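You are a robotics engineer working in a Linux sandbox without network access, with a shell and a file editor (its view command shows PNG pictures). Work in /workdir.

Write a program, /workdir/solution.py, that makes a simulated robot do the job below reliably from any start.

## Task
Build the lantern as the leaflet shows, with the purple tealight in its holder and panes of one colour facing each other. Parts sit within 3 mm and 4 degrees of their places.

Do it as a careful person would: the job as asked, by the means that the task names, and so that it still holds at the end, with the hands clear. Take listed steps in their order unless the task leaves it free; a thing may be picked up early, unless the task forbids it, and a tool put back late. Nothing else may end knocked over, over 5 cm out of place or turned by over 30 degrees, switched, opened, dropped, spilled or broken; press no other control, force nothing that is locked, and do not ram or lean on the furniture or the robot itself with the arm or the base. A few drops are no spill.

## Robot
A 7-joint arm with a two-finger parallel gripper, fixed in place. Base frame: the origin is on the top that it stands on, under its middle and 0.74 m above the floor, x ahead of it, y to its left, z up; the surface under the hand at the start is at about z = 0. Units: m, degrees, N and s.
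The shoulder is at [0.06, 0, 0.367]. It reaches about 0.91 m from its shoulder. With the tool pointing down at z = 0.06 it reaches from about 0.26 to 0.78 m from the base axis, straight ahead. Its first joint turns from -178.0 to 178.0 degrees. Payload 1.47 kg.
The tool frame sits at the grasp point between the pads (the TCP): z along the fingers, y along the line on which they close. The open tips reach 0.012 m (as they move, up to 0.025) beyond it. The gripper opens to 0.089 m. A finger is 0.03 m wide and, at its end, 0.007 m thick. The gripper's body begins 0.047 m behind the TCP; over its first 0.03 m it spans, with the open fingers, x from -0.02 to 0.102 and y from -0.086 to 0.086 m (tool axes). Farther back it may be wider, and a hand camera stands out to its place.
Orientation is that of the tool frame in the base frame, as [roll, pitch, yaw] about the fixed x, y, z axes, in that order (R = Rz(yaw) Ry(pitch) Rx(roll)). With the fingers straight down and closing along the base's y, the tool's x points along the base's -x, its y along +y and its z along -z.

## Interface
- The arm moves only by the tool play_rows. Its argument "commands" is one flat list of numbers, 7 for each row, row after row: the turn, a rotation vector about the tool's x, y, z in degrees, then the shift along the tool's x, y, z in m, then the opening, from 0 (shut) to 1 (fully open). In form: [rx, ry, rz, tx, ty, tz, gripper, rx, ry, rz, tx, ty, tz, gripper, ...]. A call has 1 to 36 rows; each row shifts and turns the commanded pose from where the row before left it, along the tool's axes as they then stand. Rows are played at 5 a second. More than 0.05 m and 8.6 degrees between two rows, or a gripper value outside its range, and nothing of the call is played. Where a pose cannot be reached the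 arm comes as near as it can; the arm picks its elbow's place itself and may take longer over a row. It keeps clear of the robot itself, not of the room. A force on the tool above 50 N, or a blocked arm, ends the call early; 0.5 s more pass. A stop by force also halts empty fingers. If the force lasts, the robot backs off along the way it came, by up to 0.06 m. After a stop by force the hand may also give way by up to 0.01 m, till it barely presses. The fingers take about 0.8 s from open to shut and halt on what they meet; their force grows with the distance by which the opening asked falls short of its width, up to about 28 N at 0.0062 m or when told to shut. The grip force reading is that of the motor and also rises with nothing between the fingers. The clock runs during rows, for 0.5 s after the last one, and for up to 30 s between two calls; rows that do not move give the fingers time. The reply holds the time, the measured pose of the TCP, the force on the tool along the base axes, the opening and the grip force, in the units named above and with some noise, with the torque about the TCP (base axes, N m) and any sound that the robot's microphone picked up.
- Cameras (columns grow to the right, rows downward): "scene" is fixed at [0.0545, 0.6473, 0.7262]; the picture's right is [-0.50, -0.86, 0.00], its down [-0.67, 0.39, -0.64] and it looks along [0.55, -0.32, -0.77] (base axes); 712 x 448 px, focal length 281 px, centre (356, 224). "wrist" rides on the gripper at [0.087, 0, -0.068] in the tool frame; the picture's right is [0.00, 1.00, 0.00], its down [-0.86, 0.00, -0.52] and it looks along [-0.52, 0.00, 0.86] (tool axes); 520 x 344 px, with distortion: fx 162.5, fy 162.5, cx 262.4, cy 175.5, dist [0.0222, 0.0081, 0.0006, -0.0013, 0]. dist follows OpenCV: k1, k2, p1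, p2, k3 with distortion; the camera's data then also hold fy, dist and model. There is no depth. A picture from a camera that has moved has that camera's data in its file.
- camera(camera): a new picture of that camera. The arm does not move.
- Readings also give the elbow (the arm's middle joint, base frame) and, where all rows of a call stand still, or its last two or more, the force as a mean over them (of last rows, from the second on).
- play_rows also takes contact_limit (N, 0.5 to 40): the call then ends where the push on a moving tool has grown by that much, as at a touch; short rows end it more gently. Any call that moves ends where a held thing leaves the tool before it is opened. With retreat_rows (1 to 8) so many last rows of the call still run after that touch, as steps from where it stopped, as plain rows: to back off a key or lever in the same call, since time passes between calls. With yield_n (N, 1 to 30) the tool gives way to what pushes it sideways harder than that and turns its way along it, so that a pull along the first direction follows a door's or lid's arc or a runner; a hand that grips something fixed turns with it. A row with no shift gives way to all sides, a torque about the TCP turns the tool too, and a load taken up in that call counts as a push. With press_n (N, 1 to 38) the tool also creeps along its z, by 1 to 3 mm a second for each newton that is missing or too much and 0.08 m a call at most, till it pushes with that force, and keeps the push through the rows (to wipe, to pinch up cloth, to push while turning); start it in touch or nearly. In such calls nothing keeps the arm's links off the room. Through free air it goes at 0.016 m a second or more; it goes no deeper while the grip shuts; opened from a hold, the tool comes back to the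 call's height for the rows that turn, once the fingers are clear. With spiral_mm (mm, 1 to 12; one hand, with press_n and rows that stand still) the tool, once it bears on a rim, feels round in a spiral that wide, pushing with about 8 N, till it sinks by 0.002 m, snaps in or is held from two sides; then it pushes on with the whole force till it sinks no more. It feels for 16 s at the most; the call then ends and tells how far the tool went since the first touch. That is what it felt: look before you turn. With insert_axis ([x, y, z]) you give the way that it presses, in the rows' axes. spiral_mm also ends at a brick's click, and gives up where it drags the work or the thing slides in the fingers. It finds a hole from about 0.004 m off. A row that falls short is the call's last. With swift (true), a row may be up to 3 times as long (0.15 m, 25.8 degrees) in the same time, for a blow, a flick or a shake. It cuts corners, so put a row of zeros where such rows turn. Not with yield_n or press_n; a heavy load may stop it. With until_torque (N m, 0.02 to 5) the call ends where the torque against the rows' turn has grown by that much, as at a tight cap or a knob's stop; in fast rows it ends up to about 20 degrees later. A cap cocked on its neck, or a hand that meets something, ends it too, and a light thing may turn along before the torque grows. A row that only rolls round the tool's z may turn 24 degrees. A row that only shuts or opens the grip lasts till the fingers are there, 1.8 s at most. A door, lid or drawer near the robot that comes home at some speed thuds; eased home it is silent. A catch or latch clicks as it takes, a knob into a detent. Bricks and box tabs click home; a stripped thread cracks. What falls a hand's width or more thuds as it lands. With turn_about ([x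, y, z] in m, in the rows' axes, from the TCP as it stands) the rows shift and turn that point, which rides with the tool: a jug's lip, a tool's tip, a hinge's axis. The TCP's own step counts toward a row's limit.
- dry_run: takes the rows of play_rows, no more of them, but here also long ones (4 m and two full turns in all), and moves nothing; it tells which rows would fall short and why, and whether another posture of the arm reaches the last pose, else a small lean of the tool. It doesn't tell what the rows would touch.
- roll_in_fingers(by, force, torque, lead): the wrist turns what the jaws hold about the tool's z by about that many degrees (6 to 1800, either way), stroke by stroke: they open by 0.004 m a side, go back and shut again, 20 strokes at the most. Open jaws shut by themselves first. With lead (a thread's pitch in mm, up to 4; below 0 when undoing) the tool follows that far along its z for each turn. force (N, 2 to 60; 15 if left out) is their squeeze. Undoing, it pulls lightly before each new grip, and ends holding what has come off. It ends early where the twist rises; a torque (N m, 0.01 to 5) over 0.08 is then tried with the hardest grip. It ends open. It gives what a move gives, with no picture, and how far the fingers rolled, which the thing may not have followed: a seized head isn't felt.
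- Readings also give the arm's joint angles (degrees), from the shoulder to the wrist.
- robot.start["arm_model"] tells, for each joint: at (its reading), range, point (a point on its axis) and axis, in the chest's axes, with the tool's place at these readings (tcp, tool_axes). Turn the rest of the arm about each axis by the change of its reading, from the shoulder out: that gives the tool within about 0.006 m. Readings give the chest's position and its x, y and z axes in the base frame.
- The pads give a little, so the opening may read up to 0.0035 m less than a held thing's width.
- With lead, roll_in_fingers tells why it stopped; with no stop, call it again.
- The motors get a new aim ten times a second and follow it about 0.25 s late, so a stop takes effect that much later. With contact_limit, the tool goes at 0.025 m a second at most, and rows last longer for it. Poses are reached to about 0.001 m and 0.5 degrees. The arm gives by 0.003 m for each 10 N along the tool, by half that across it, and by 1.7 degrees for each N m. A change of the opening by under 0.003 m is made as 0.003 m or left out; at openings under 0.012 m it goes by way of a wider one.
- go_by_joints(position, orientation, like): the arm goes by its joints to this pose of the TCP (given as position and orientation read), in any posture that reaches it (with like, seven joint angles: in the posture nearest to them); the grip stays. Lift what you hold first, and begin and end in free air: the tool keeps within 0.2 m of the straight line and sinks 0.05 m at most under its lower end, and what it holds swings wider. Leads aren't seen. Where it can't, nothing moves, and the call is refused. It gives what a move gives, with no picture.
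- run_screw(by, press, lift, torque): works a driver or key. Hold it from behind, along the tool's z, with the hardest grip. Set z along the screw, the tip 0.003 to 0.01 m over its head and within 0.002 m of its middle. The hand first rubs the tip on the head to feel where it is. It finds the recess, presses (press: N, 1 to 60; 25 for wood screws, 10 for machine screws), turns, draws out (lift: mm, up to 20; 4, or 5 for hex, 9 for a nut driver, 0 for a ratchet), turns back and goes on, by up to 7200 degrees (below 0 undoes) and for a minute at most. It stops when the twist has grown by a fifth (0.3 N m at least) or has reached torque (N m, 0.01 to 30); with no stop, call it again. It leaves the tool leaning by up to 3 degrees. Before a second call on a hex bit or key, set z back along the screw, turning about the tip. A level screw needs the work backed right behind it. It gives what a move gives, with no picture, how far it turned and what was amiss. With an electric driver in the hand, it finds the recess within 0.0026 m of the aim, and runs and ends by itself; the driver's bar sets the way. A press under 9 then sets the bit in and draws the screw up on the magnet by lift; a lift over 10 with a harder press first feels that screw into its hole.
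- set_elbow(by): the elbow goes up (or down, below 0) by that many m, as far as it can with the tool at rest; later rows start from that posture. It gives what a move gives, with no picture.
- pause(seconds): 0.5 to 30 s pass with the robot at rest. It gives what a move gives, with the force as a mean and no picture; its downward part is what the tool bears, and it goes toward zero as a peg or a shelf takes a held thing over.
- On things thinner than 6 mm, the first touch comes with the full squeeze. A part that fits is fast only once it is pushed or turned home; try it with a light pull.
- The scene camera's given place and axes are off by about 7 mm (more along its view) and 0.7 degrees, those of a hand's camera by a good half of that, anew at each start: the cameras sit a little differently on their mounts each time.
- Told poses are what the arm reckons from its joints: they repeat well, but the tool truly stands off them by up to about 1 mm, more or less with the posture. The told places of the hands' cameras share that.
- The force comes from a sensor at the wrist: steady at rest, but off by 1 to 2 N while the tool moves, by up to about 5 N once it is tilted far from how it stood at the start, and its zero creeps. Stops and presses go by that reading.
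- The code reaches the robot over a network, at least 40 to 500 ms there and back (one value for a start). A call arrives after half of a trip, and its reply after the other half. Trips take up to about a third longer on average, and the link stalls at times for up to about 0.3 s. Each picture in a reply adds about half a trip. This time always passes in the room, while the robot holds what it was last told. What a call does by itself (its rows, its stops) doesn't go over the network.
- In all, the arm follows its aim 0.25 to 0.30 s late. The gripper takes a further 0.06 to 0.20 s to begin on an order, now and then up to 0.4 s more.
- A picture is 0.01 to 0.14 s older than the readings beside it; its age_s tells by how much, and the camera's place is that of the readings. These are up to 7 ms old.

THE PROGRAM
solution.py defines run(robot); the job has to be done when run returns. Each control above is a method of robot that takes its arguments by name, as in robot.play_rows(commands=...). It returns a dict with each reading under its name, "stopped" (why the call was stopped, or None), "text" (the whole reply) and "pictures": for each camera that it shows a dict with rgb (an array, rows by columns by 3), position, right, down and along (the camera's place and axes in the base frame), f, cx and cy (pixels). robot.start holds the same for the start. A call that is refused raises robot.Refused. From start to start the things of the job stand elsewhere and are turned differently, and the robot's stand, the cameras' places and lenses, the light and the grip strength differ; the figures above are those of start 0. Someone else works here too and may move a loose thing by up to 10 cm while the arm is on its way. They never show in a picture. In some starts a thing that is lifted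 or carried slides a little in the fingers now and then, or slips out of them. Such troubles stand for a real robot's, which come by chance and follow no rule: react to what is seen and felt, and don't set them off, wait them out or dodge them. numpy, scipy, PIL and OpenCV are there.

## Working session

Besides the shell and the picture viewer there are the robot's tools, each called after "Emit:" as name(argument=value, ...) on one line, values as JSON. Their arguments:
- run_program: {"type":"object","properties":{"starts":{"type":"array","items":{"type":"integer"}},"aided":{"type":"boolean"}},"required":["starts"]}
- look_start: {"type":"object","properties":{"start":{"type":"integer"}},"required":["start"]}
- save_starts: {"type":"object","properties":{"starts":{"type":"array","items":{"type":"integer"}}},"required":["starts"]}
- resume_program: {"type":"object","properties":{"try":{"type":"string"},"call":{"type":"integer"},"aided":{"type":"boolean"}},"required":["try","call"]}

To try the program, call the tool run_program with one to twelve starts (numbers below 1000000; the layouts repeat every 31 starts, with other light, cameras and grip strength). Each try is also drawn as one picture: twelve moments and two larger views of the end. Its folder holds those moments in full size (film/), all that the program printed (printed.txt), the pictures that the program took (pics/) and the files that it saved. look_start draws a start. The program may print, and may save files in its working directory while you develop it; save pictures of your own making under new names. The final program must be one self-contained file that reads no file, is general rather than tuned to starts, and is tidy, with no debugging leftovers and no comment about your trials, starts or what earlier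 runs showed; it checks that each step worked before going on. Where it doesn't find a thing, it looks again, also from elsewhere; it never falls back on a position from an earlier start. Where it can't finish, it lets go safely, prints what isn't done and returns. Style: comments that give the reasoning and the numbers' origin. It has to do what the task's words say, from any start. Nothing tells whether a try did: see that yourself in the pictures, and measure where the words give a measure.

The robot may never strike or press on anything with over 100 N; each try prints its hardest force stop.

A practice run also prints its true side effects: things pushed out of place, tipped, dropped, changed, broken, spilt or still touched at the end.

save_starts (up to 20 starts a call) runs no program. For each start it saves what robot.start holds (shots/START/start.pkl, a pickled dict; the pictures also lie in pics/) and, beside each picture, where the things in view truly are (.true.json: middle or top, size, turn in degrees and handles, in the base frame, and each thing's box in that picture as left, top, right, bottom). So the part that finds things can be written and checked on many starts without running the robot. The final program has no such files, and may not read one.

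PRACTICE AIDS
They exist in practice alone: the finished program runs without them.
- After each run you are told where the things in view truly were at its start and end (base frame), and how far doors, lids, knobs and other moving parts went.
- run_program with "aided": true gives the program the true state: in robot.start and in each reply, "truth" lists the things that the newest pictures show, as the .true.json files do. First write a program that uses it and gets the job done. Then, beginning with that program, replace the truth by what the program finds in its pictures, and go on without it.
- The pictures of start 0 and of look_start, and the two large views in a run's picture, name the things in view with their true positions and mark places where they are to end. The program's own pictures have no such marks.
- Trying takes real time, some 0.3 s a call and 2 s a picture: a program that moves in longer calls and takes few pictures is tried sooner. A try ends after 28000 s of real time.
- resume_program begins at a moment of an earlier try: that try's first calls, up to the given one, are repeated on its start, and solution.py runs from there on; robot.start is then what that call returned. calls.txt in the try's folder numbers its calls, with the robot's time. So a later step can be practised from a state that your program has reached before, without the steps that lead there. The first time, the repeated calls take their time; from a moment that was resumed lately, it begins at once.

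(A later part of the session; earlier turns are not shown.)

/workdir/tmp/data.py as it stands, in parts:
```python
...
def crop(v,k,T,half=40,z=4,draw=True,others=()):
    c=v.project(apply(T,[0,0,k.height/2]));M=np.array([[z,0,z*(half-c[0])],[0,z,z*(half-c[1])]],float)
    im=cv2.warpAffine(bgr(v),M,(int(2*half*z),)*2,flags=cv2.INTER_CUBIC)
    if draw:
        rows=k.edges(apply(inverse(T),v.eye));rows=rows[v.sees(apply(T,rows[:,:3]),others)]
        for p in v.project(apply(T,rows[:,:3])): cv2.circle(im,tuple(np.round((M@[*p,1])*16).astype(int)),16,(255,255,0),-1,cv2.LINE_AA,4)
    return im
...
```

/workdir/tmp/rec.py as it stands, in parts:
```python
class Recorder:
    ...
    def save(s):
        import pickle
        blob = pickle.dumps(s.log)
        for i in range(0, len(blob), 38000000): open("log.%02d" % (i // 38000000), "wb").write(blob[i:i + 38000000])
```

Emit:
run_program(starts=[26,27,28,29,30], aided=false)

```text
start 26: the program ran to its end; ended at 1057 s after 681 calls; force stops 0; side effects: none; picture: runs/049_start26/film.png
truly, at the start (base frame, m): lantern base middle [0.391, 0.025, 0.013], turned 179.0 degrees; corner post middle [0.713, 0.165, 0.076], turned 45.0 degrees; orange pane middle [0.331, -0.175, 0.062], turned -42.0 degrees; corner post middle [0.675, 0.127, 0.076], turned 135.0 degrees; green pane middle [0.258, -0.255, 0.062], turned -42.0 degrees; corner post middle [0.636, 0.089, 0.076], turned 45.0 degrees; orange pane middle [0.295, -0.215, 0.062], turned -42.0 degrees; corner post middle [0.598, 0.051, 0.076], turned 135.0 degrees; green pane middle [0.222, -0.295, 0.062], turned -42.0 degrees; candle holder middle [0.617, 0.321, 0.013], turned -40.0 degrees; purple tealight middle [0.583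, 0.177, 0.017], turned -106.0 degrees; top frame middle [0.183, -0.153, 0.022], turned -132.0 degrees; chimney cap middle [0.667, 0.245, 0.032], turned 59.0 degrees; post board middle [0.59, 0.173, 0.013], turned -135.0 degrees; lantern leaflet middle [0.596, -0.217, 0.133], turned -137.0 degrees
truly, at the end (base frame, m): lantern base middle [0.391, 0.025, 0.013], turned 179.0 degrees; corner post middle [0.346, 0.072, 0.075], turned -91.0 degrees; corner post middle [0.438, 0.07, 0.075], turned 179.0 degrees; green pane middle [0.345, 0.026, 0.079], turned 89.0 degrees; corner post middle [0.344, -0.02, 0.075], turned -2.0 degrees; orange pane middle [0.393, 0.071, 0.079], turned -1.0 degrees; corner post middle [0.437, -0.022, 0.075], turned 88.0 degrees; top frame middle [0.392, 0.025, 0.137], turned -1.0 degrees; chimney cap middle [0.392, 0.025, 0.158], turned 42.0 degrees; post board middle [0.59, 0.173, 0.013], turned -135.0 degrees; lantern leaflet middle [0.596, -0.217, 0.133], turned -137.0 degrees; pane board middle [0.222, -0.188, 0.014], turned -132.0 degrees
Setback: the arm stopped on its way (the held thing left the tool; the commanded pose is now the measured one).
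The lantern is built.

start 27: the program ran to its end; ended at 1417 s after 737 calls; force stops 0; side effects: none; picture: runs/049_start27/film.png
truly, at the start (base frame, m): lantern base middle [0.23, 0.278, 0.013], turned -4.0 degrees; corner post middle [0.387, 0.621, 0.076], turned 90.0 degrees; orange pane middle [0.359, 0.096, 0.062], turned 1.0 degrees; corner post middle [0.387, 0.567, 0.076], turned -180.0 degrees; green pane middle [0.361, -0.012, 0.062], turned 1.0 degrees; corner post middle [0.387, 0.513, 0.076], turned 90.0 degrees; orange pane middle [0.36, 0.042, 0.062], turned 1.0 degrees; corner post middle [0.387, 0.459, 0.076], turned -180.0 degrees; green pane middle [0.362, -0.066, 0.062], turned 1.0 degrees; candle holder middle [0.437, 0.625, 0.013], turned -96.0 degrees; purple tealight middle [0.23, 0.464, 0.017], turned 159.0 degrees; top frame middle [0.236, 0.011, 0.022], turned -89.0 degrees; chimney cap middle [0.224, 0.568, 0.032], turned -17.0 degrees; post board middle [0.295, 0.54, 0.013], turned -90.0 degrees
truly, at the end (base frame, m): lantern base middle [0.23, 0.278, 0.013], turned -4.0 degrees; corner post middle [0.273, 0.229, 0.075], turned 86.0 degrees; corner post middle [0.187, 0.327, 0.075], turned -94.0 degrees; corner post middle [0.181, 0.235, 0.075], turned -4.0 degrees; orange pane middle [0.184, 0.281, 0.079], turned 86.0 degrees; corner post middle [0.279, 0.321, 0.075], turned 176.0 degrees; green pane middle [0.233, 0.324, 0.079], turned -4.0 degrees; top frame middle [0.231, 0.278, 0.137], turned -94.0 degrees; chimney cap middle [0.231, 0.278, 0.158], turned -36.0 degrees; post board middle [0.295, 0.54, 0.013], turned -90.0 degrees
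The lantern is built.

start 28: the program ran to its end; ended at 1037 s after 713 calls; force stops 0; side effects: none; picture: runs/049_start28/film.png
truly, at the start (base frame, m): lantern base middle [0.448, 0.109, 0.013], turned 21.0 degrees; corner post middle [0.784, 0.235, 0.076], turned 42.0 degrees; orange pane middle [0.414, -0.134, 0.062], turned -46.0 degrees; corner post middle [0.744, 0.199, 0.076], turned 132.0 degrees; green pane middle [0.336, -0.209, 0.062], turned -46.0 degrees; corner post middle [0.704, 0.163, 0.076], turned 42.0 degrees; orange pane middle [0.375, -0.172, 0.062], turned -46.0 degrees; corner post middle [0.664, 0.127, 0.076], turned 132.0 degrees; green pane middle [0.297, -0.247, 0.062], turned -46.0 degrees; candle holder middle [0.563, 0.265, 0.016], turned 42.0 degrees; purple tealight middle [0.604, 0.212, 0.017], turned -163.0 degrees; top frame middle [0.268, -0.103, 0.022], turned -136.0 degrees; chimney cap middle [0.711, 0.264, 0.032], turned 112.0 degrees; lantern leaflet middle [0.67, -0.142, 0.133], turned -137.0 degrees; pane board middle [0.304, -0.14, 0.014], turned -136.0 degrees; post board middle [0.662, 0.249, 0.013], turned -138.0 degrees
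truly, at the end (base frame, m): lantern base middle [0.448, 0.109, 0.013], turned 21.0 degrees; corner post middle [0.388, 0.136, 0.075], turned -69.0 degrees; corner post middle [0.474, 0.169, 0.075], turned -160.0 degrees; green pane middle [0.404, 0.092, 0.079], turned -69.0 degrees; corner post middle [0.421, 0.05, 0.075], turned 21.0 degrees; orange pane middle [0.43, 0.153, 0.079], turned 21.0 degrees; corner post middle [0.507, 0.083, 0.075], turned 111.0 degrees; top frame middle [0.448, 0.11, 0.137], turned -69.0 degrees; chimney cap middle [0.447, 0.11, 0.158], turned 115.0 degrees; post board middle [0.661, 0.25, 0.013], turned -138.0 degrees
Setback: the arm stopped on its way (stopped in row 3: the held thing left the tool; the commanded pose is now the measured one).
The lantern is built.

start 29: the program ran to its end; ended at 1098 s after 728 calls; force stops 0; side effects: none; picture: runs/049_start29/film.png
truly, at the start (base frame, m): lantern base middle [0.372, 0.059, 0.013], turned -112.0 degrees; corner post middle [0.713, 0.165, 0.076], turned 45.0 degrees; orange pane middle [0.347, -0.195, 0.062], turned -51.0 degrees; corner post middle [0.675, 0.127, 0.076], turned 135.0 degrees; green pane middle [0.263, -0.263, 0.062], turned -51.0 degrees; corner post middle [0.636, 0.089, 0.076], turned 45.0 degrees; orange pane middle [0.305, -0.229, 0.062], turned -51.0 degrees; corner post middle [0.598, 0.051, 0.076], turned 135.0 degrees; green pane middle [0.221, -0.297, 0.062], turned -51.0 degrees; candle holder middle [0.473, 0.156, 0.016], turned -124.0 degrees; purple tealight middle [0.52, 0.085, 0.016], turned -9.0 degrees; top frame middle [0.205, -0.151, 0.022], turned -141.0 degrees; chimney cap middle [0.639, 0.235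, 0.032], turned -54.0 degrees; post board middle [0.59, 0.173, 0.013], turned -135.0 degrees
truly, at the end (base frame, m): lantern base middle [0.372, 0.059, 0.013], turned -112.0 degrees; corner post middle [0.347, 0.119, 0.075], turned -112.0 degrees; corner post middle [0.432, 0.084, 0.075], turned 159.0 degrees; green pane middle [0.33, 0.076, 0.079], turned 68.0 degrees; corner post middle [0.312, 0.033, 0.075], turned -22.0 degrees; orange pane middle [0.389, 0.101, 0.079], turned -22.0 degrees; corner post middle [0.397, -0.001, 0.075], turned 68.0 degrees; top frame middle [0.373, 0.059, 0.137], turned -112.0 degrees; chimney cap middle [0.373, 0.059, 0.158], turned -61.0 degrees; post board middle [0.59, 0.173, 0.013], turned -135.0 degrees
Setback: the arm stopped on its way (stopped in row 5: the held thing left the tool; the commanded pose is now the measured one).
Setback: the arm stopped on its way (stopped in row 1: the held thing left the tool; the commanded pose is now the measured one).
The lantern is built.

start 30: the program ran to its end; ended at 969 s after 598 calls; force stops 0; side effects: none; picture: runs/049_start30/film.png
truly, at the start (base frame, m): lantern base middle [0.294, 0.349, 0.013], turned -176.0 degrees; corner post middle [0.387, 0.721, 0.076], turned 90.0 degrees; orange pane middle [0.361, 0.201, 0.062], turned -1.0 degrees; corner post middle [0.387, 0.667, 0.076], turned -180.0 degrees; green pane middle [0.359, 0.093, 0.062], turned -1.0 degrees; corner post middle [0.387, 0.613, 0.076], turned 90.0 degrees; orange pane middle [0.36, 0.147, 0.062], turned -1.0 degrees; corner post middle [0.387, 0.559, 0.076], turned -180.0 degrees; green pane middle [0.359, 0.039, 0.062], turned -1.0 degrees; candle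 holder middle [0.234, 0.518, 0.013], turned -41.0 degrees; purple tealight middle [0.283, 0.599, 0.017], turned -127.0 degrees; top frame middle [0.236, 0.121, 0.022], turned -91.0 degrees; chimney cap middle [0.214, 0.696, 0.032], turned -18.0 degrees; post board middle [0.295, 0.64, 0.013], turned -90.0 degrees
truly, at the end (base frame, m): lantern base middle [0.294, 0.349, 0.013], turned -176.0 degrees; corner post middle [0.251, 0.3, 0.075], turned 3.0 degrees; corner post middle [0.244, 0.392, 0.075], turned -85.0 degrees; green pane middle [0.248, 0.346, 0.079], turned 94.0 degrees; corner post middle [0.343, 0.307, 0.075], turned 94.0 degrees; orange pane middle [0.29, 0.395, 0.079], turned 4.0 degrees; corner post middle [0.336, 0.399, 0.075], turned -176.0 degrees; top frame middle [0.293, 0.35, 0.137], turned 4.0 degrees; chimney cap middle [0.293, 0.349, 0.158], turned -44.0 degrees; pane board middle [0.288, 0.12, 0.014], turned -91.0 degrees; post board middle [0.295, 0.64, 0.013], turned -90.0 degrees; lantern leaflet middle [0.573, 0.324, 0.133], turned -93.0 degrees
The lantern is built.
```

```bash
cd /workdir && md5sum solution.py && cat tmp/endsheet.py && python tmp/endsheet.py 049; ls
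```

```text
5a45631f0d5338f25ac18db8ed5428f7  solution.py
import sys,glob
from PIL import Image,ImageDraw
D=sorted(glob.glob('/workdir/runs/%s_*'%sys.argv[1]))
W=Image.new('RGB',(300*len(D),300*3))
for i,d in enumerate(D):
    P=sorted(glob.glob(d+'/pics/*_wrist.png'),key=lambda p:int(p.split('/')[-1].split('_')[0]))[-19:-16]
    for j,p in enumerate(P):
        m=Image.open(p).crop((150,100,380,330)).resize((300,300),Image.LANCZOS);ImageDraw.Draw(m).text((4,4),d[-7:],fill='red');W.paste(m,(300*i,300*j))
W.save('/workdir/tmp/v.png')
lib0.py
mk.sh
mkfinal.py
old
pics
runs
shots
solution.py
src
start0
tmp
```

View /workdir/tmp/v.png

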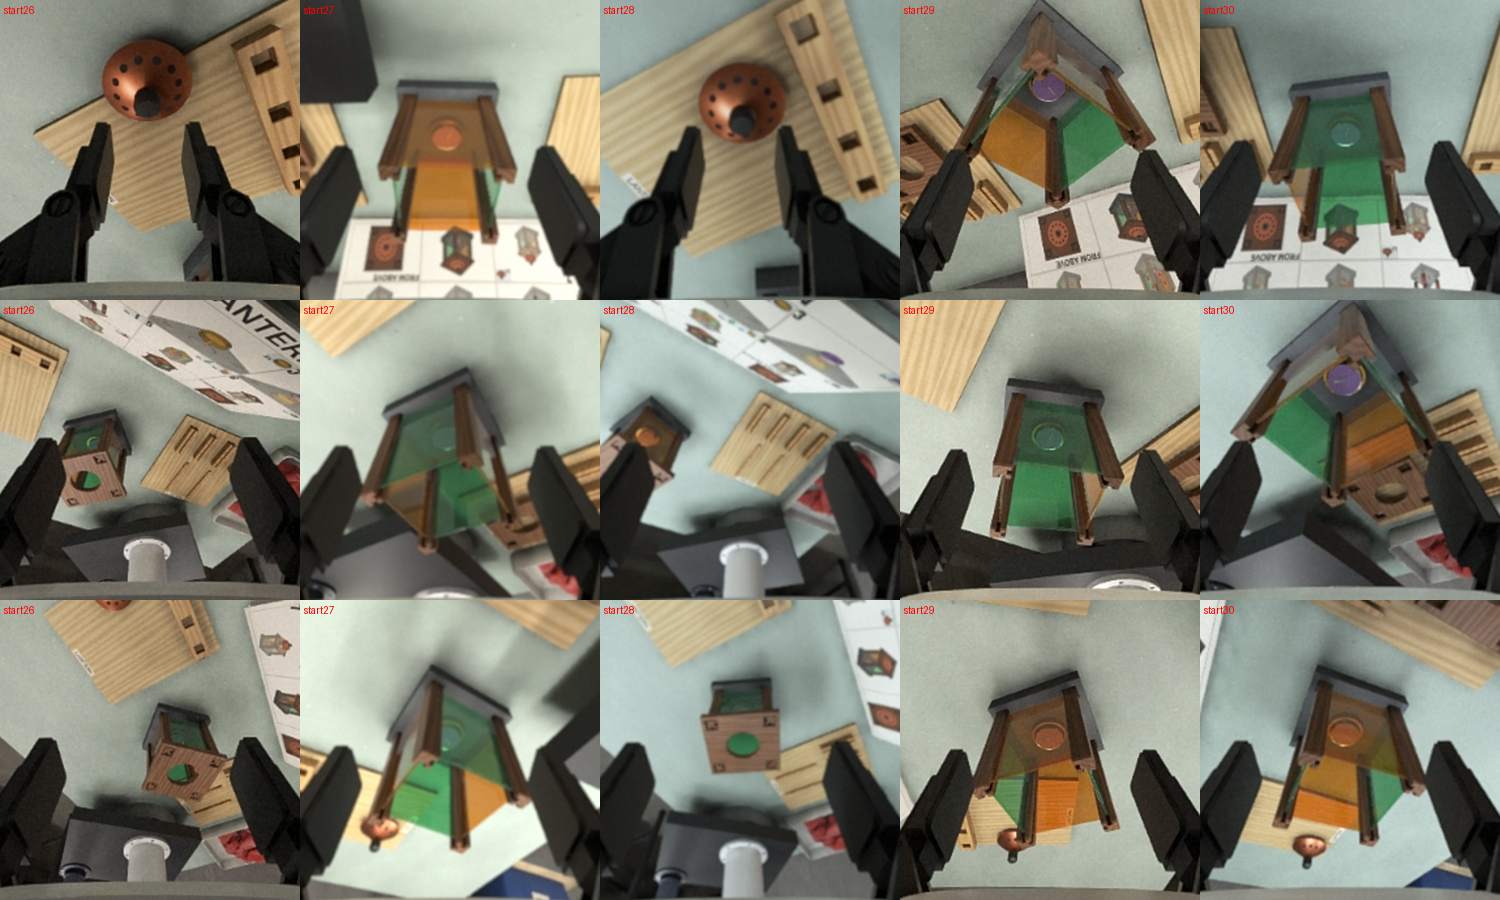

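```bash
cd /workdir && ls -d runs/049_*; for d in runs/049_*26 runs/049_*28; do echo $d; cat $d/printed.txt; ls $d/pics | grep wrist.png | wc -l; done
cat > tmp/lastsheet.py <<'E'
import sys,glob
from PIL import Image,ImageDraw
d=glob.glob('/workdir/runs/%s'%sys.argv[1])[0]
a,b=int(sys.argv[2]),int(sys.argv[3])
P=sorted(glob.glob(d+'/pics/*_wrist.png'),key=lambda p:int(p.split('/')[-1].split('_')[0]))
P=P[a:(b if b else None)]
n=6
W=Image.new('RGB',(250*n,250*((len(P)+n-1)//n)))
for j,p in enumerate(P):
    m=Image.open(p).crop((150,100,380,330)).resize((250,250),Image.LANCZOS);ImageDraw.Draw(m).text((4,4),p.split('/')[-1],fill='red');W.paste(m,(250*(j%n),250*(j//n)))
W.save(sys.argv[4])
E
python tmp/lastsheet.py '049_*26' -42 -18 tmp/v1.png; python tmp/lastsheet.py '049_*28' -42 -18 tmp/v2.png
```

```text
runs/049_start26
runs/049_start27
runs/049_start28
runs/049_start29
runs/049_start30
runs/049_start26
Setback: the arm stopped on its way (the held thing left the tool; the commanded pose is now the measured one).
The lantern is built.
123
runs/049_start28
Setback: the arm stopped on its way (stopped in row 3: the held thing left the tool; the commanded pose is now the measured one).
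The lantern is built.
123
```

View /workdir/tmp/v1.png

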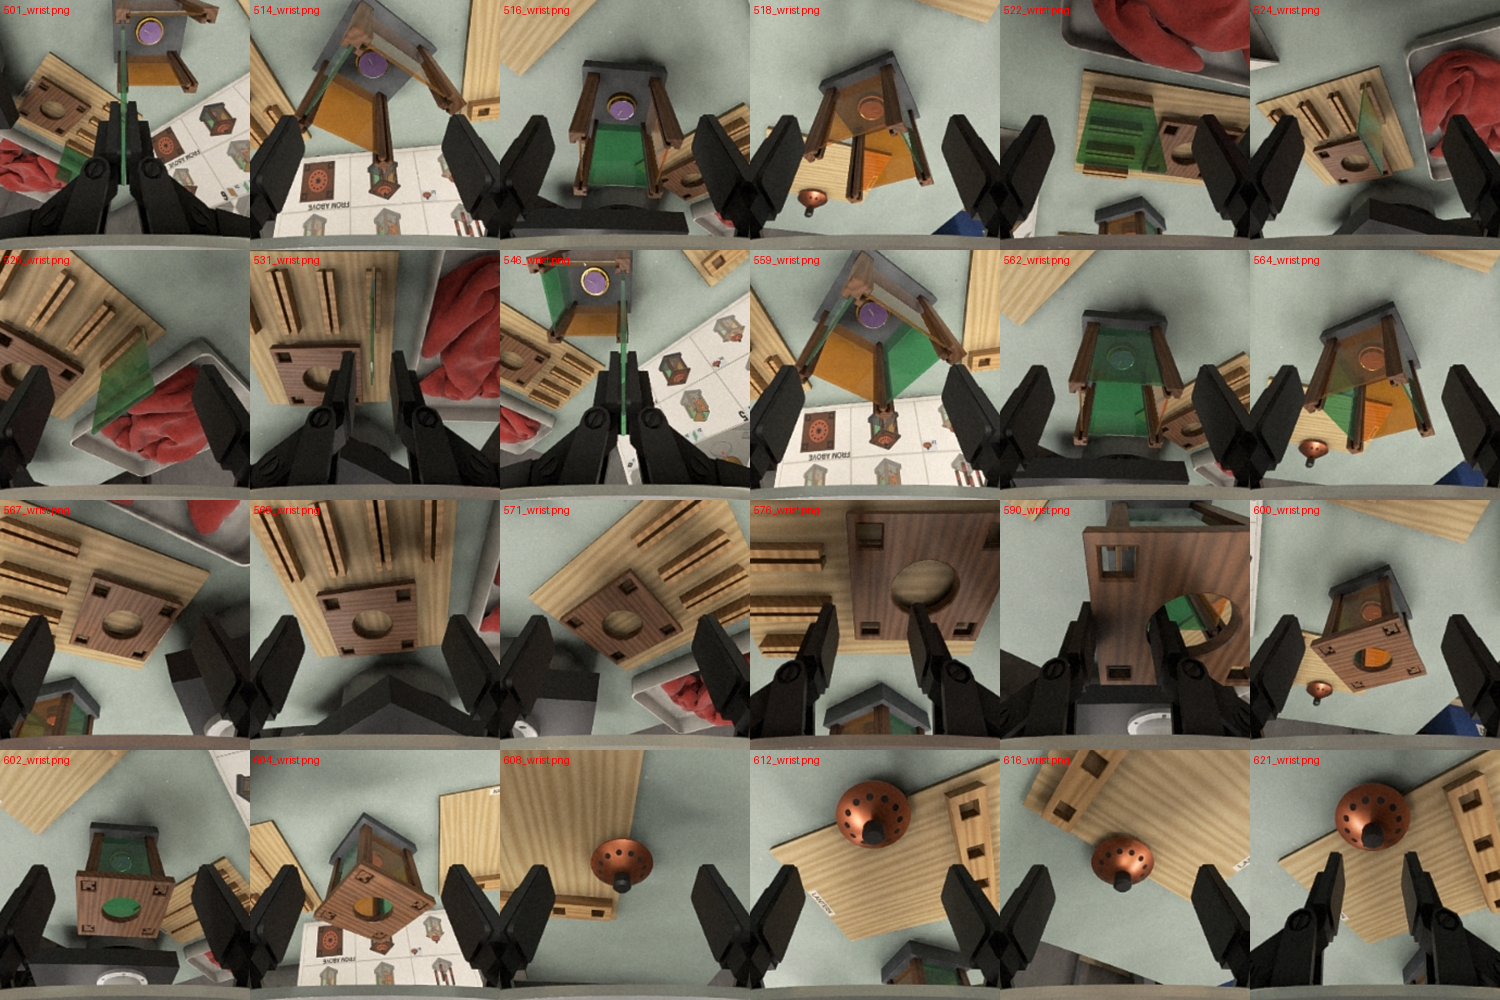

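View /workdir/tmp/v2.png

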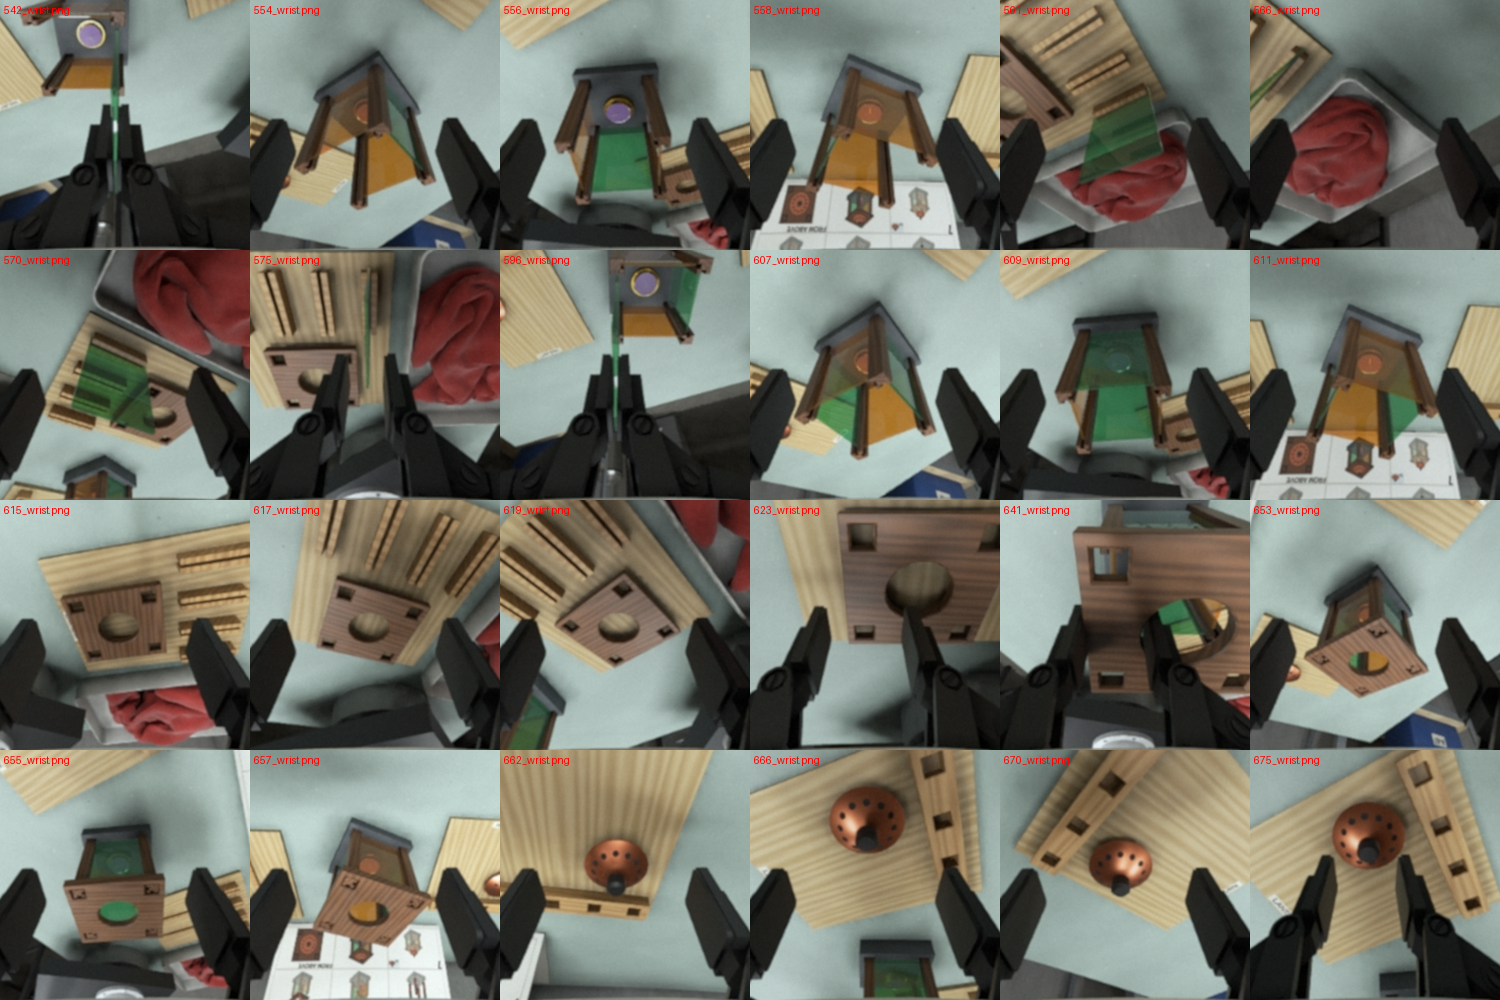

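Emit:
run_program(starts=[1003,2011,3029,4050,5077,6101,7130])

```text
start 1003: the program ran to its end; ended at 1060 s after 640 calls; force stops 0; side effects: none; picture: runs/050_start1003/film.png
truly, at the start (base frame, m): lantern base middle [0.335, -0.363, 0.013], turned 6.0 degrees; corner post middle [0.729, -0.383, 0.076], turned 3.0 degrees; orange pane middle [0.206, -0.328, 0.062], turned -88.0 degrees; corner post middle [0.675, -0.386, 0.076], turned 93.0 degrees; green pane middle [0.098, -0.332, 0.062], turned -88.0 degrees; corner post middle [0.621, -0.389, 0.076], turned 3.0 degrees; orange pane middle [0.152, -0.33, 0.062], turned -88.0 degrees; corner post middle [0.567, -0.392, 0.076], turned 93.0 degrees; green pane middle [0.044, -0.334, 0.062], turned -88.0 degrees; candle holder middle [0.671, -0.205, 0.016], turned 157.0 degrees; purple tealight middle [0.543, -0.327, 0.017], turned -120.0 degrees; top frame middle [0.118, -0.207, 0.022], turned -178.0 degrees; chimney cap middle [0.686, -0.293, 0.032], turned 10.0 degrees; pane board middle [0.12, -0.259, 0.014], turned -178.0 degrees; lantern leaflet middle [0.382, -0.548, 0.133], turned -180.0 degrees
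truly, at the end (base frame, m): lantern base middle [0.336, -0.363, 0.013], turned 6.0 degrees; corner post middle [0.376, -0.312, 0.075], turned -173.0 degrees; orange pane middle [0.29, -0.369, 0.079], turned -83.0 degrees; corner post middle [0.295, -0.414, 0.075], turned 6.0 degrees; green pane middle [0.331, -0.317, 0.079], turned 7.0 degrees; corner post middle [0.285, -0.323, 0.075], turned -83.0 degrees; corner post middle [0.387, -0.404, 0.075], turned 96.0 degrees; top frame middle [0.336, -0.364, 0.137], turned 97.0 degrees; chimney cap middle [0.336, -0.363, 0.158], turned -13.0 degrees; lantern leaflet middle [0.382, -0.548, 0.133], turned -180.0 degrees; pane board middle [0.121, -0.259, 0.014], turned -178.0 degrees
The lantern is built.

start 2011: the program ran to its end; ended at 1178 s after 690 calls; force stops 0; side effects: none; picture: runs/050_start2011/film.png
truly, at the start (base frame, m): lantern base middle [0.23, 0.278, 0.013], turned -4.0 degrees; corner post middle [0.387, 0.621, 0.076], turned 90.0 degrees; orange pane middle [0.359, 0.096, 0.062], turned 1.0 degrees; corner post middle [0.387, 0.567, 0.076], turned -180.0 degrees; green pane middle [0.361, -0.012, 0.062], turned 1.0 degrees; corner post middle [0.387, 0.513, 0.076], turned 90.0 degrees; orange pane middle [0.36, 0.042, 0.062], turned 1.0 degrees; corner post middle [0.387, 0.459, 0.076], turned -180.0 degrees; green pane middle [0.362, -0.066, 0.062], turned 1.0 degrees; candle holder middle [0.437, 0.625, 0.013], turned -96.0 degrees; purple tealight middle [0.23, 0.464, 0.017], turned 159.0 degrees; top frame middle [0.236, 0.011, 0.022], turned -89.0 degrees; chimney cap middle [0.224, 0.568, 0.032], turned -17.0 degrees; post board middle [0.295, 0.54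, 0.013], turned -90.0 degrees
truly, at the end (base frame, m): lantern base middle [0.23, 0.278, 0.013], turned -4.0 degrees; corner post middle [0.181, 0.235, 0.075], turned -4.0 degrees; corner post middle [0.187, 0.327, 0.075], turned -93.0 degrees; corner post middle [0.273, 0.229, 0.075], turned 86.0 degrees; orange pane middle [0.184, 0.282, 0.079], turned 86.0 degrees; corner post middle [0.279, 0.321, 0.075], turned 176.0 degrees; green pane middle [0.232, 0.324, 0.079], turned -4.0 degrees; top frame middle [0.23, 0.279, 0.137], turned -93.0 degrees; chimney cap middle [0.23, 0.279, 0.158], turned -35.0 degrees; post board middle [0.295, 0.54, 0.013], turned -90.0 degrees
The lantern is built.

start 3029: the program ran to its end; ended at 1160 s after 607 calls; force stops 0; side effects: none; picture: runs/050_start3029/film.png
truly, at the start (base frame, m): lantern base middle [0.409, -0.002, 0.013], turned -26.0 degrees; corner post middle [0.713, 0.165, 0.076], turned 45.0 degrees; orange pane middle [0.331, -0.192, 0.062], turned -49.0 degrees; corner post middle [0.675, 0.127, 0.076], turned 135.0 degrees; green pane middle [0.249, -0.263, 0.062], turned -49.0 degrees; corner post middle [0.636, 0.089, 0.076], turned 45.0 degrees; orange pane middle [0.29, -0.227, 0.062], turned -49.0 degrees; corner post middle [0.598, 0.051, 0.076], turned 135.0 degrees; green pane middle [0.208, -0.298, 0.062], turned -49.0 degrees; candle holder middle [0.688, 0.25, 0.013], turned 50.0 degrees; purple tealight middle [0.484, 0.192, 0.017], turned 117.0 degrees; top frame middle [0.188, -0.152, 0.022], turned -139.0 degrees; chimney cap middle [0.61, 0.189, 0.032], turned 160.0 degrees; post board middle [0.59, 0.173, 0.013], turned -135.0 degrees; lantern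 leaflet middle [0.595, -0.184, 0.133], turned -136.0 degrees
truly, at the end (base frame, m): lantern base middle [0.409, -0.002, 0.013], turned -26.0 degrees; corner post middle [0.388, 0.06, 0.075], turned -116.0 degrees; orange pane middle [0.389, -0.043, 0.079], turned -26.0 degrees; corner post middle [0.471, 0.019, 0.075], turned 154.0 degrees; green pane middle [0.368, 0.019, 0.079], turned 64.0 degrees; corner post middle [0.348, -0.023, 0.075], turned -26.0 degrees; orange pane middle [0.43, 0.039, 0.079], turned -26.0 degrees; corner post middle [0.43, -0.063, 0.075], turned 64.0 degrees; top frame middle [0.41, -0.001, 0.137], turned 154.0 degrees; chimney cap middle [0.41, -0.001, 0.158], turned 148.0 degrees; lantern leaflet middle [0.595, -0.184, 0.133], turned -136.0 degrees; pane board middle [0.222, -0.191, 0.014], turned -139.0 degrees
The lantern is built.

start 4050: the program ran to its end; ended at 950 s after 607 calls; force stops 0; side effects: none; picture: runs/050_start4050/film.png
truly, at the start (base frame, m): lantern base middle [0.422, 0.125, 0.013], turned 85.0 degrees; corner post middle [0.795, 0.232, 0.076], turned 44.0 degrees; orange pane middle [0.399, -0.102, 0.062], turned -56.0 degrees; corner post middle [0.756, 0.194, 0.076], turned 134.0 degrees; green pane middle [0.31, -0.163, 0.062], turned -56.0 degrees; corner post middle [0.717, 0.157, 0.076], turned 44.0 degrees; orange pane middle [0.354, -0.132, 0.062], turned -56.0 degrees; corner post middle [0.678, 0.12, 0.076], turned 134.0 degrees; green pane middle [0.265, -0.193, 0.062], turned -56.0 degrees; candle holder middle [0.573, 0.254, 0.016], turned 44.0 degrees; purple tealight middle [0.616, 0.181, 0.017], turned 55.0 degrees; top frame middle [0.261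, -0.046, 0.022], turned -146.0 degrees; chimney cap middle [0.661, 0.328, 0.032], turned 161.0 degrees; post board middle [0.673, 0.242, 0.013], turned -136.0 degrees; pane board middle [0.29, -0.089, 0.014], turned -146.0 degrees; lantern leaflet middle [0.635, -0.162, 0.133], turned -136.0 degrees
truly, at the end (base frame, m): lantern base middle [0.422, 0.125, 0.013], turned 85.0 degrees; corner post middle [0.381, 0.175, 0.075], turned -95.0 degrees; corner post middle [0.472, 0.167, 0.075], turned 174.0 degrees; green pane middle [0.377, 0.13, 0.079], turned 85.0 degrees; corner post middle [0.373, 0.083, 0.075], turned -5.0 degrees; orange pane middle [0.427, 0.171, 0.079], turned -5.0 degrees; corner post middle [0.464, 0.075, 0.075], turned 85.0 degrees; top frame middle [0.423, 0.126, 0.137], turned -95.0 degrees; chimney cap middle [0.423, 0.126, 0.158], turned 156.0 degrees; pane board middle [0.29, -0.089, 0.014], turned -145.0 degrees
The lantern is built.

start 5077: the program ran to its end; ended at 961 s after 635 calls; force stops 0; side effects: none; picture: runs/050_start5077/film.png
truly, at the start (base frame, m): lantern base middle [0.279, -0.355, 0.013], turned -168.0 degrees; corner post middle [0.618, -0.393, 0.076], turned -1.0 degrees; orange pane middle [0.103, -0.347, 0.062], turned -97.0 degrees; corner post middle [0.564, -0.392, 0.076], turned 89.0 degrees; green pane middle [-0.004, -0.333, 0.062], turned -97.0 degrees; corner post middle [0.51, -0.391, 0.076], turned -1.0 degrees; orange pane middle [0.049, -0.34, 0.062], turned -97.0 degrees; corner post middle [0.456, -0.389, 0.076], turned 89.0 degrees; green pane middle [-0.058, -0.326, 0.062], turned -97.0 degrees; candle holder middle [0.51, -0.234, 0.016], turned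 -90.0 degrees; purple tealight middle [0.421, -0.335, 0.014], turned -92.0 degrees; top frame middle [0.037, -0.214, 0.022], turned 173.0 degrees; chimney cap middle [0.665, -0.276, 0.028], turned 16.0 degrees; post board middle [0.539, -0.299, 0.013], turned 179.0 degrees
truly, at the end (base frame, m): lantern base middle [0.279, -0.355, 0.013], turned -168.0 degrees; corner post middle [0.315, -0.301, 0.075], turned -168.0 degrees; corner post middle [0.334, -0.391, 0.075], turned 102.0 degrees; corner post middle [0.225, -0.319, 0.075], turned -79.0 degrees; orange pane middle [0.234, -0.365, 0.079], turned -78.0 degrees; corner post middle [0.243, -0.41, 0.075], turned 12.0 degrees; green pane middle [0.289, -0.4, 0.079], turned 12.0 degrees; top frame middle [0.279, -0.356, 0.137], turned 102.0 degrees; chimney cap middle [0.28, -0.355, 0.158], turned -47.0 degrees; lantern leaflet middle [0.251, -0.568, 0.133], turned -180.0 degrees; pane board middle [0.031, -0.265, 0.014], turned 173.0 degrees
The lantern is built.

start 6101: the program ran to its end; ended at 1153 s after 664 calls; force stops 0; side effects: none; picture: runs/050_start6101/film.png
truly, at the start (base frame, m): lantern base middle [0.32, 0.037, 0.013], turned -143.0 degrees; corner post middle [0.713, 0.165, 0.076], turned 45.0 degrees; orange pane middle [0.345, -0.205, 0.062], turned -47.0 degrees; corner post middle [0.675, 0.127, 0.076], turned 135.0 degrees; green pane middle [0.266, -0.278, 0.062], turned -47.0 degrees; corner post middle [0.636, 0.089, 0.076], turned 45.0 degrees; orange pane middle [0.306, -0.242, 0.062], turned -47.0 degrees; corner post middle [0.598, 0.051, 0.076], turned 135.0 degrees; green pane middle [0.226, -0.315, 0.062], turned -47.0 degrees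; candle holder middle [0.536, 0.232, 0.016], turned -137.0 degrees; purple tealight middle [0.774, 0.151, 0.012], turned -91.0 degrees; top frame middle [0.201, -0.17, 0.022], turned -137.0 degrees; chimney cap middle [0.585, 0.149, 0.032], turned -35.0 degrees; post board middle [0.59, 0.173, 0.013], turned -135.0 degrees
truly, at the end (base frame, m): lantern base middle [0.32, 0.037, 0.013], turned -143.0 degrees; corner post middle [0.312, -0.028, 0.075], turned 38.0 degrees; corner post middle [0.255, 0.046, 0.075], turned -53.0 degrees; corner post middle [0.329, 0.101, 0.075], turned -143.0 degrees; orange pane middle [0.292, 0.074, 0.079], turned 37.0 degrees; corner post middle [0.385, 0.028, 0.075], turned 128.0 degrees; top frame middle [0.32, 0.038, 0.137], turned -52.0 degrees; chimney cap middle [0.32, 0.037, 0.158], turned -42.0 degrees; post board middle [0.59, 0.173, 0.013], turned -135.0 degrees
The lantern is built.

start 7130: the program ran to its end; ended at 942 s after 625 calls; force stops 0; side effects: none; picture: runs/050_start7130/film.png
truly, at the start (base frame, m): lantern base middle [0.494, -0.019, 0.013], turned -144.0 degrees; corner post middle [0.748, 0.201, 0.076], turned 45.0 degrees; orange pane middle [0.366, -0.149, 0.062], turned -54.0 degrees; corner post middle [0.71, 0.162, 0.076], turned 135.0 degrees; green pane middle [0.279, -0.213, 0.062], turned -54.0 degrees; corner post middle [0.672, 0.124, 0.076], turned 45.0 degrees; orange pane middle [0.322, -0.181, 0.062], turned -54.0 degrees; corner post middle [0.634, 0.086, 0.076], turned 135.0 degrees; green pane middle [0.235, -0.245, 0.062], turned -54.0 degrees; candle holder middle [0.654, 0.358, 0.012], turned 133.0 degrees; purple tealight middle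 [0.559, 0.134, 0.017], turned 140.0 degrees; top frame middle [0.225, -0.098, 0.022], turned -144.0 degrees; chimney cap middle [0.632, 0.271, 0.032], turned 45.0 degrees; post board middle [0.626, 0.208, 0.013], turned -135.0 degrees
truly, at the end (base frame, m): lantern base middle [0.494, -0.019, 0.013], turned -144.0 degrees; corner post middle [0.43, -0.008, 0.075], turned -54.0 degrees; orange pane middle [0.468, 0.019, 0.079], turned 36.0 degrees; corner post middle [0.505, 0.046, 0.075], turned -144.0 degrees; green pane middle [0.532, 0.008, 0.079], turned -54.0 degrees; corner post middle [0.484, -0.083, 0.075], turned 36.0 degrees; corner post middle [0.558, -0.029, 0.075], turned 126.0 degrees; top frame middle [0.494, -0.019, 0.137], turned -144.0 degrees; chimney cap middle [0.494, -0.019, 0.158], turned 6.0 degrees; lantern leaflet middle [0.639, -0.158, 0.133], turned -139.0 degrees; post board middle [0.626, 0.208, 0.013], turned -135.0 degrees; pane board middle [0.256, -0.14, 0.014], turned -144.0 degrees
The lantern is built.
```

```bash
cd /workdir && md5sum solution.py && python tmp/endsheet.py 050; for d in runs/050_*; do echo $d; cat $d/printed.txt; done; ls runs/050_start1003 runs/050_start1003/film
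```

```text
5a45631f0d5338f25ac18db8ed5428f7  solution.py
runs/050_start1003
The lantern is built.
runs/050_start2011
The lantern is built.
runs/050_start3029
The lantern is built.
runs/050_start4050
The lantern is built.
runs/050_start5077
The lantern is built.
runs/050_start6101
The lantern is built.
runs/050_start7130
The lantern is built.
runs/050_start1003:
calls.txt
film
film.png
pics
printed.txt
solution.py

runs/050_start1003/film:
00_0s.png
01_65s.png
02_102s.png
03_128s.png
04_185s.png
05_261s.png
06_358s.png
07_497s.png
08_688s.png
09_807s.png
10_947s.png
11_1060s.png
```

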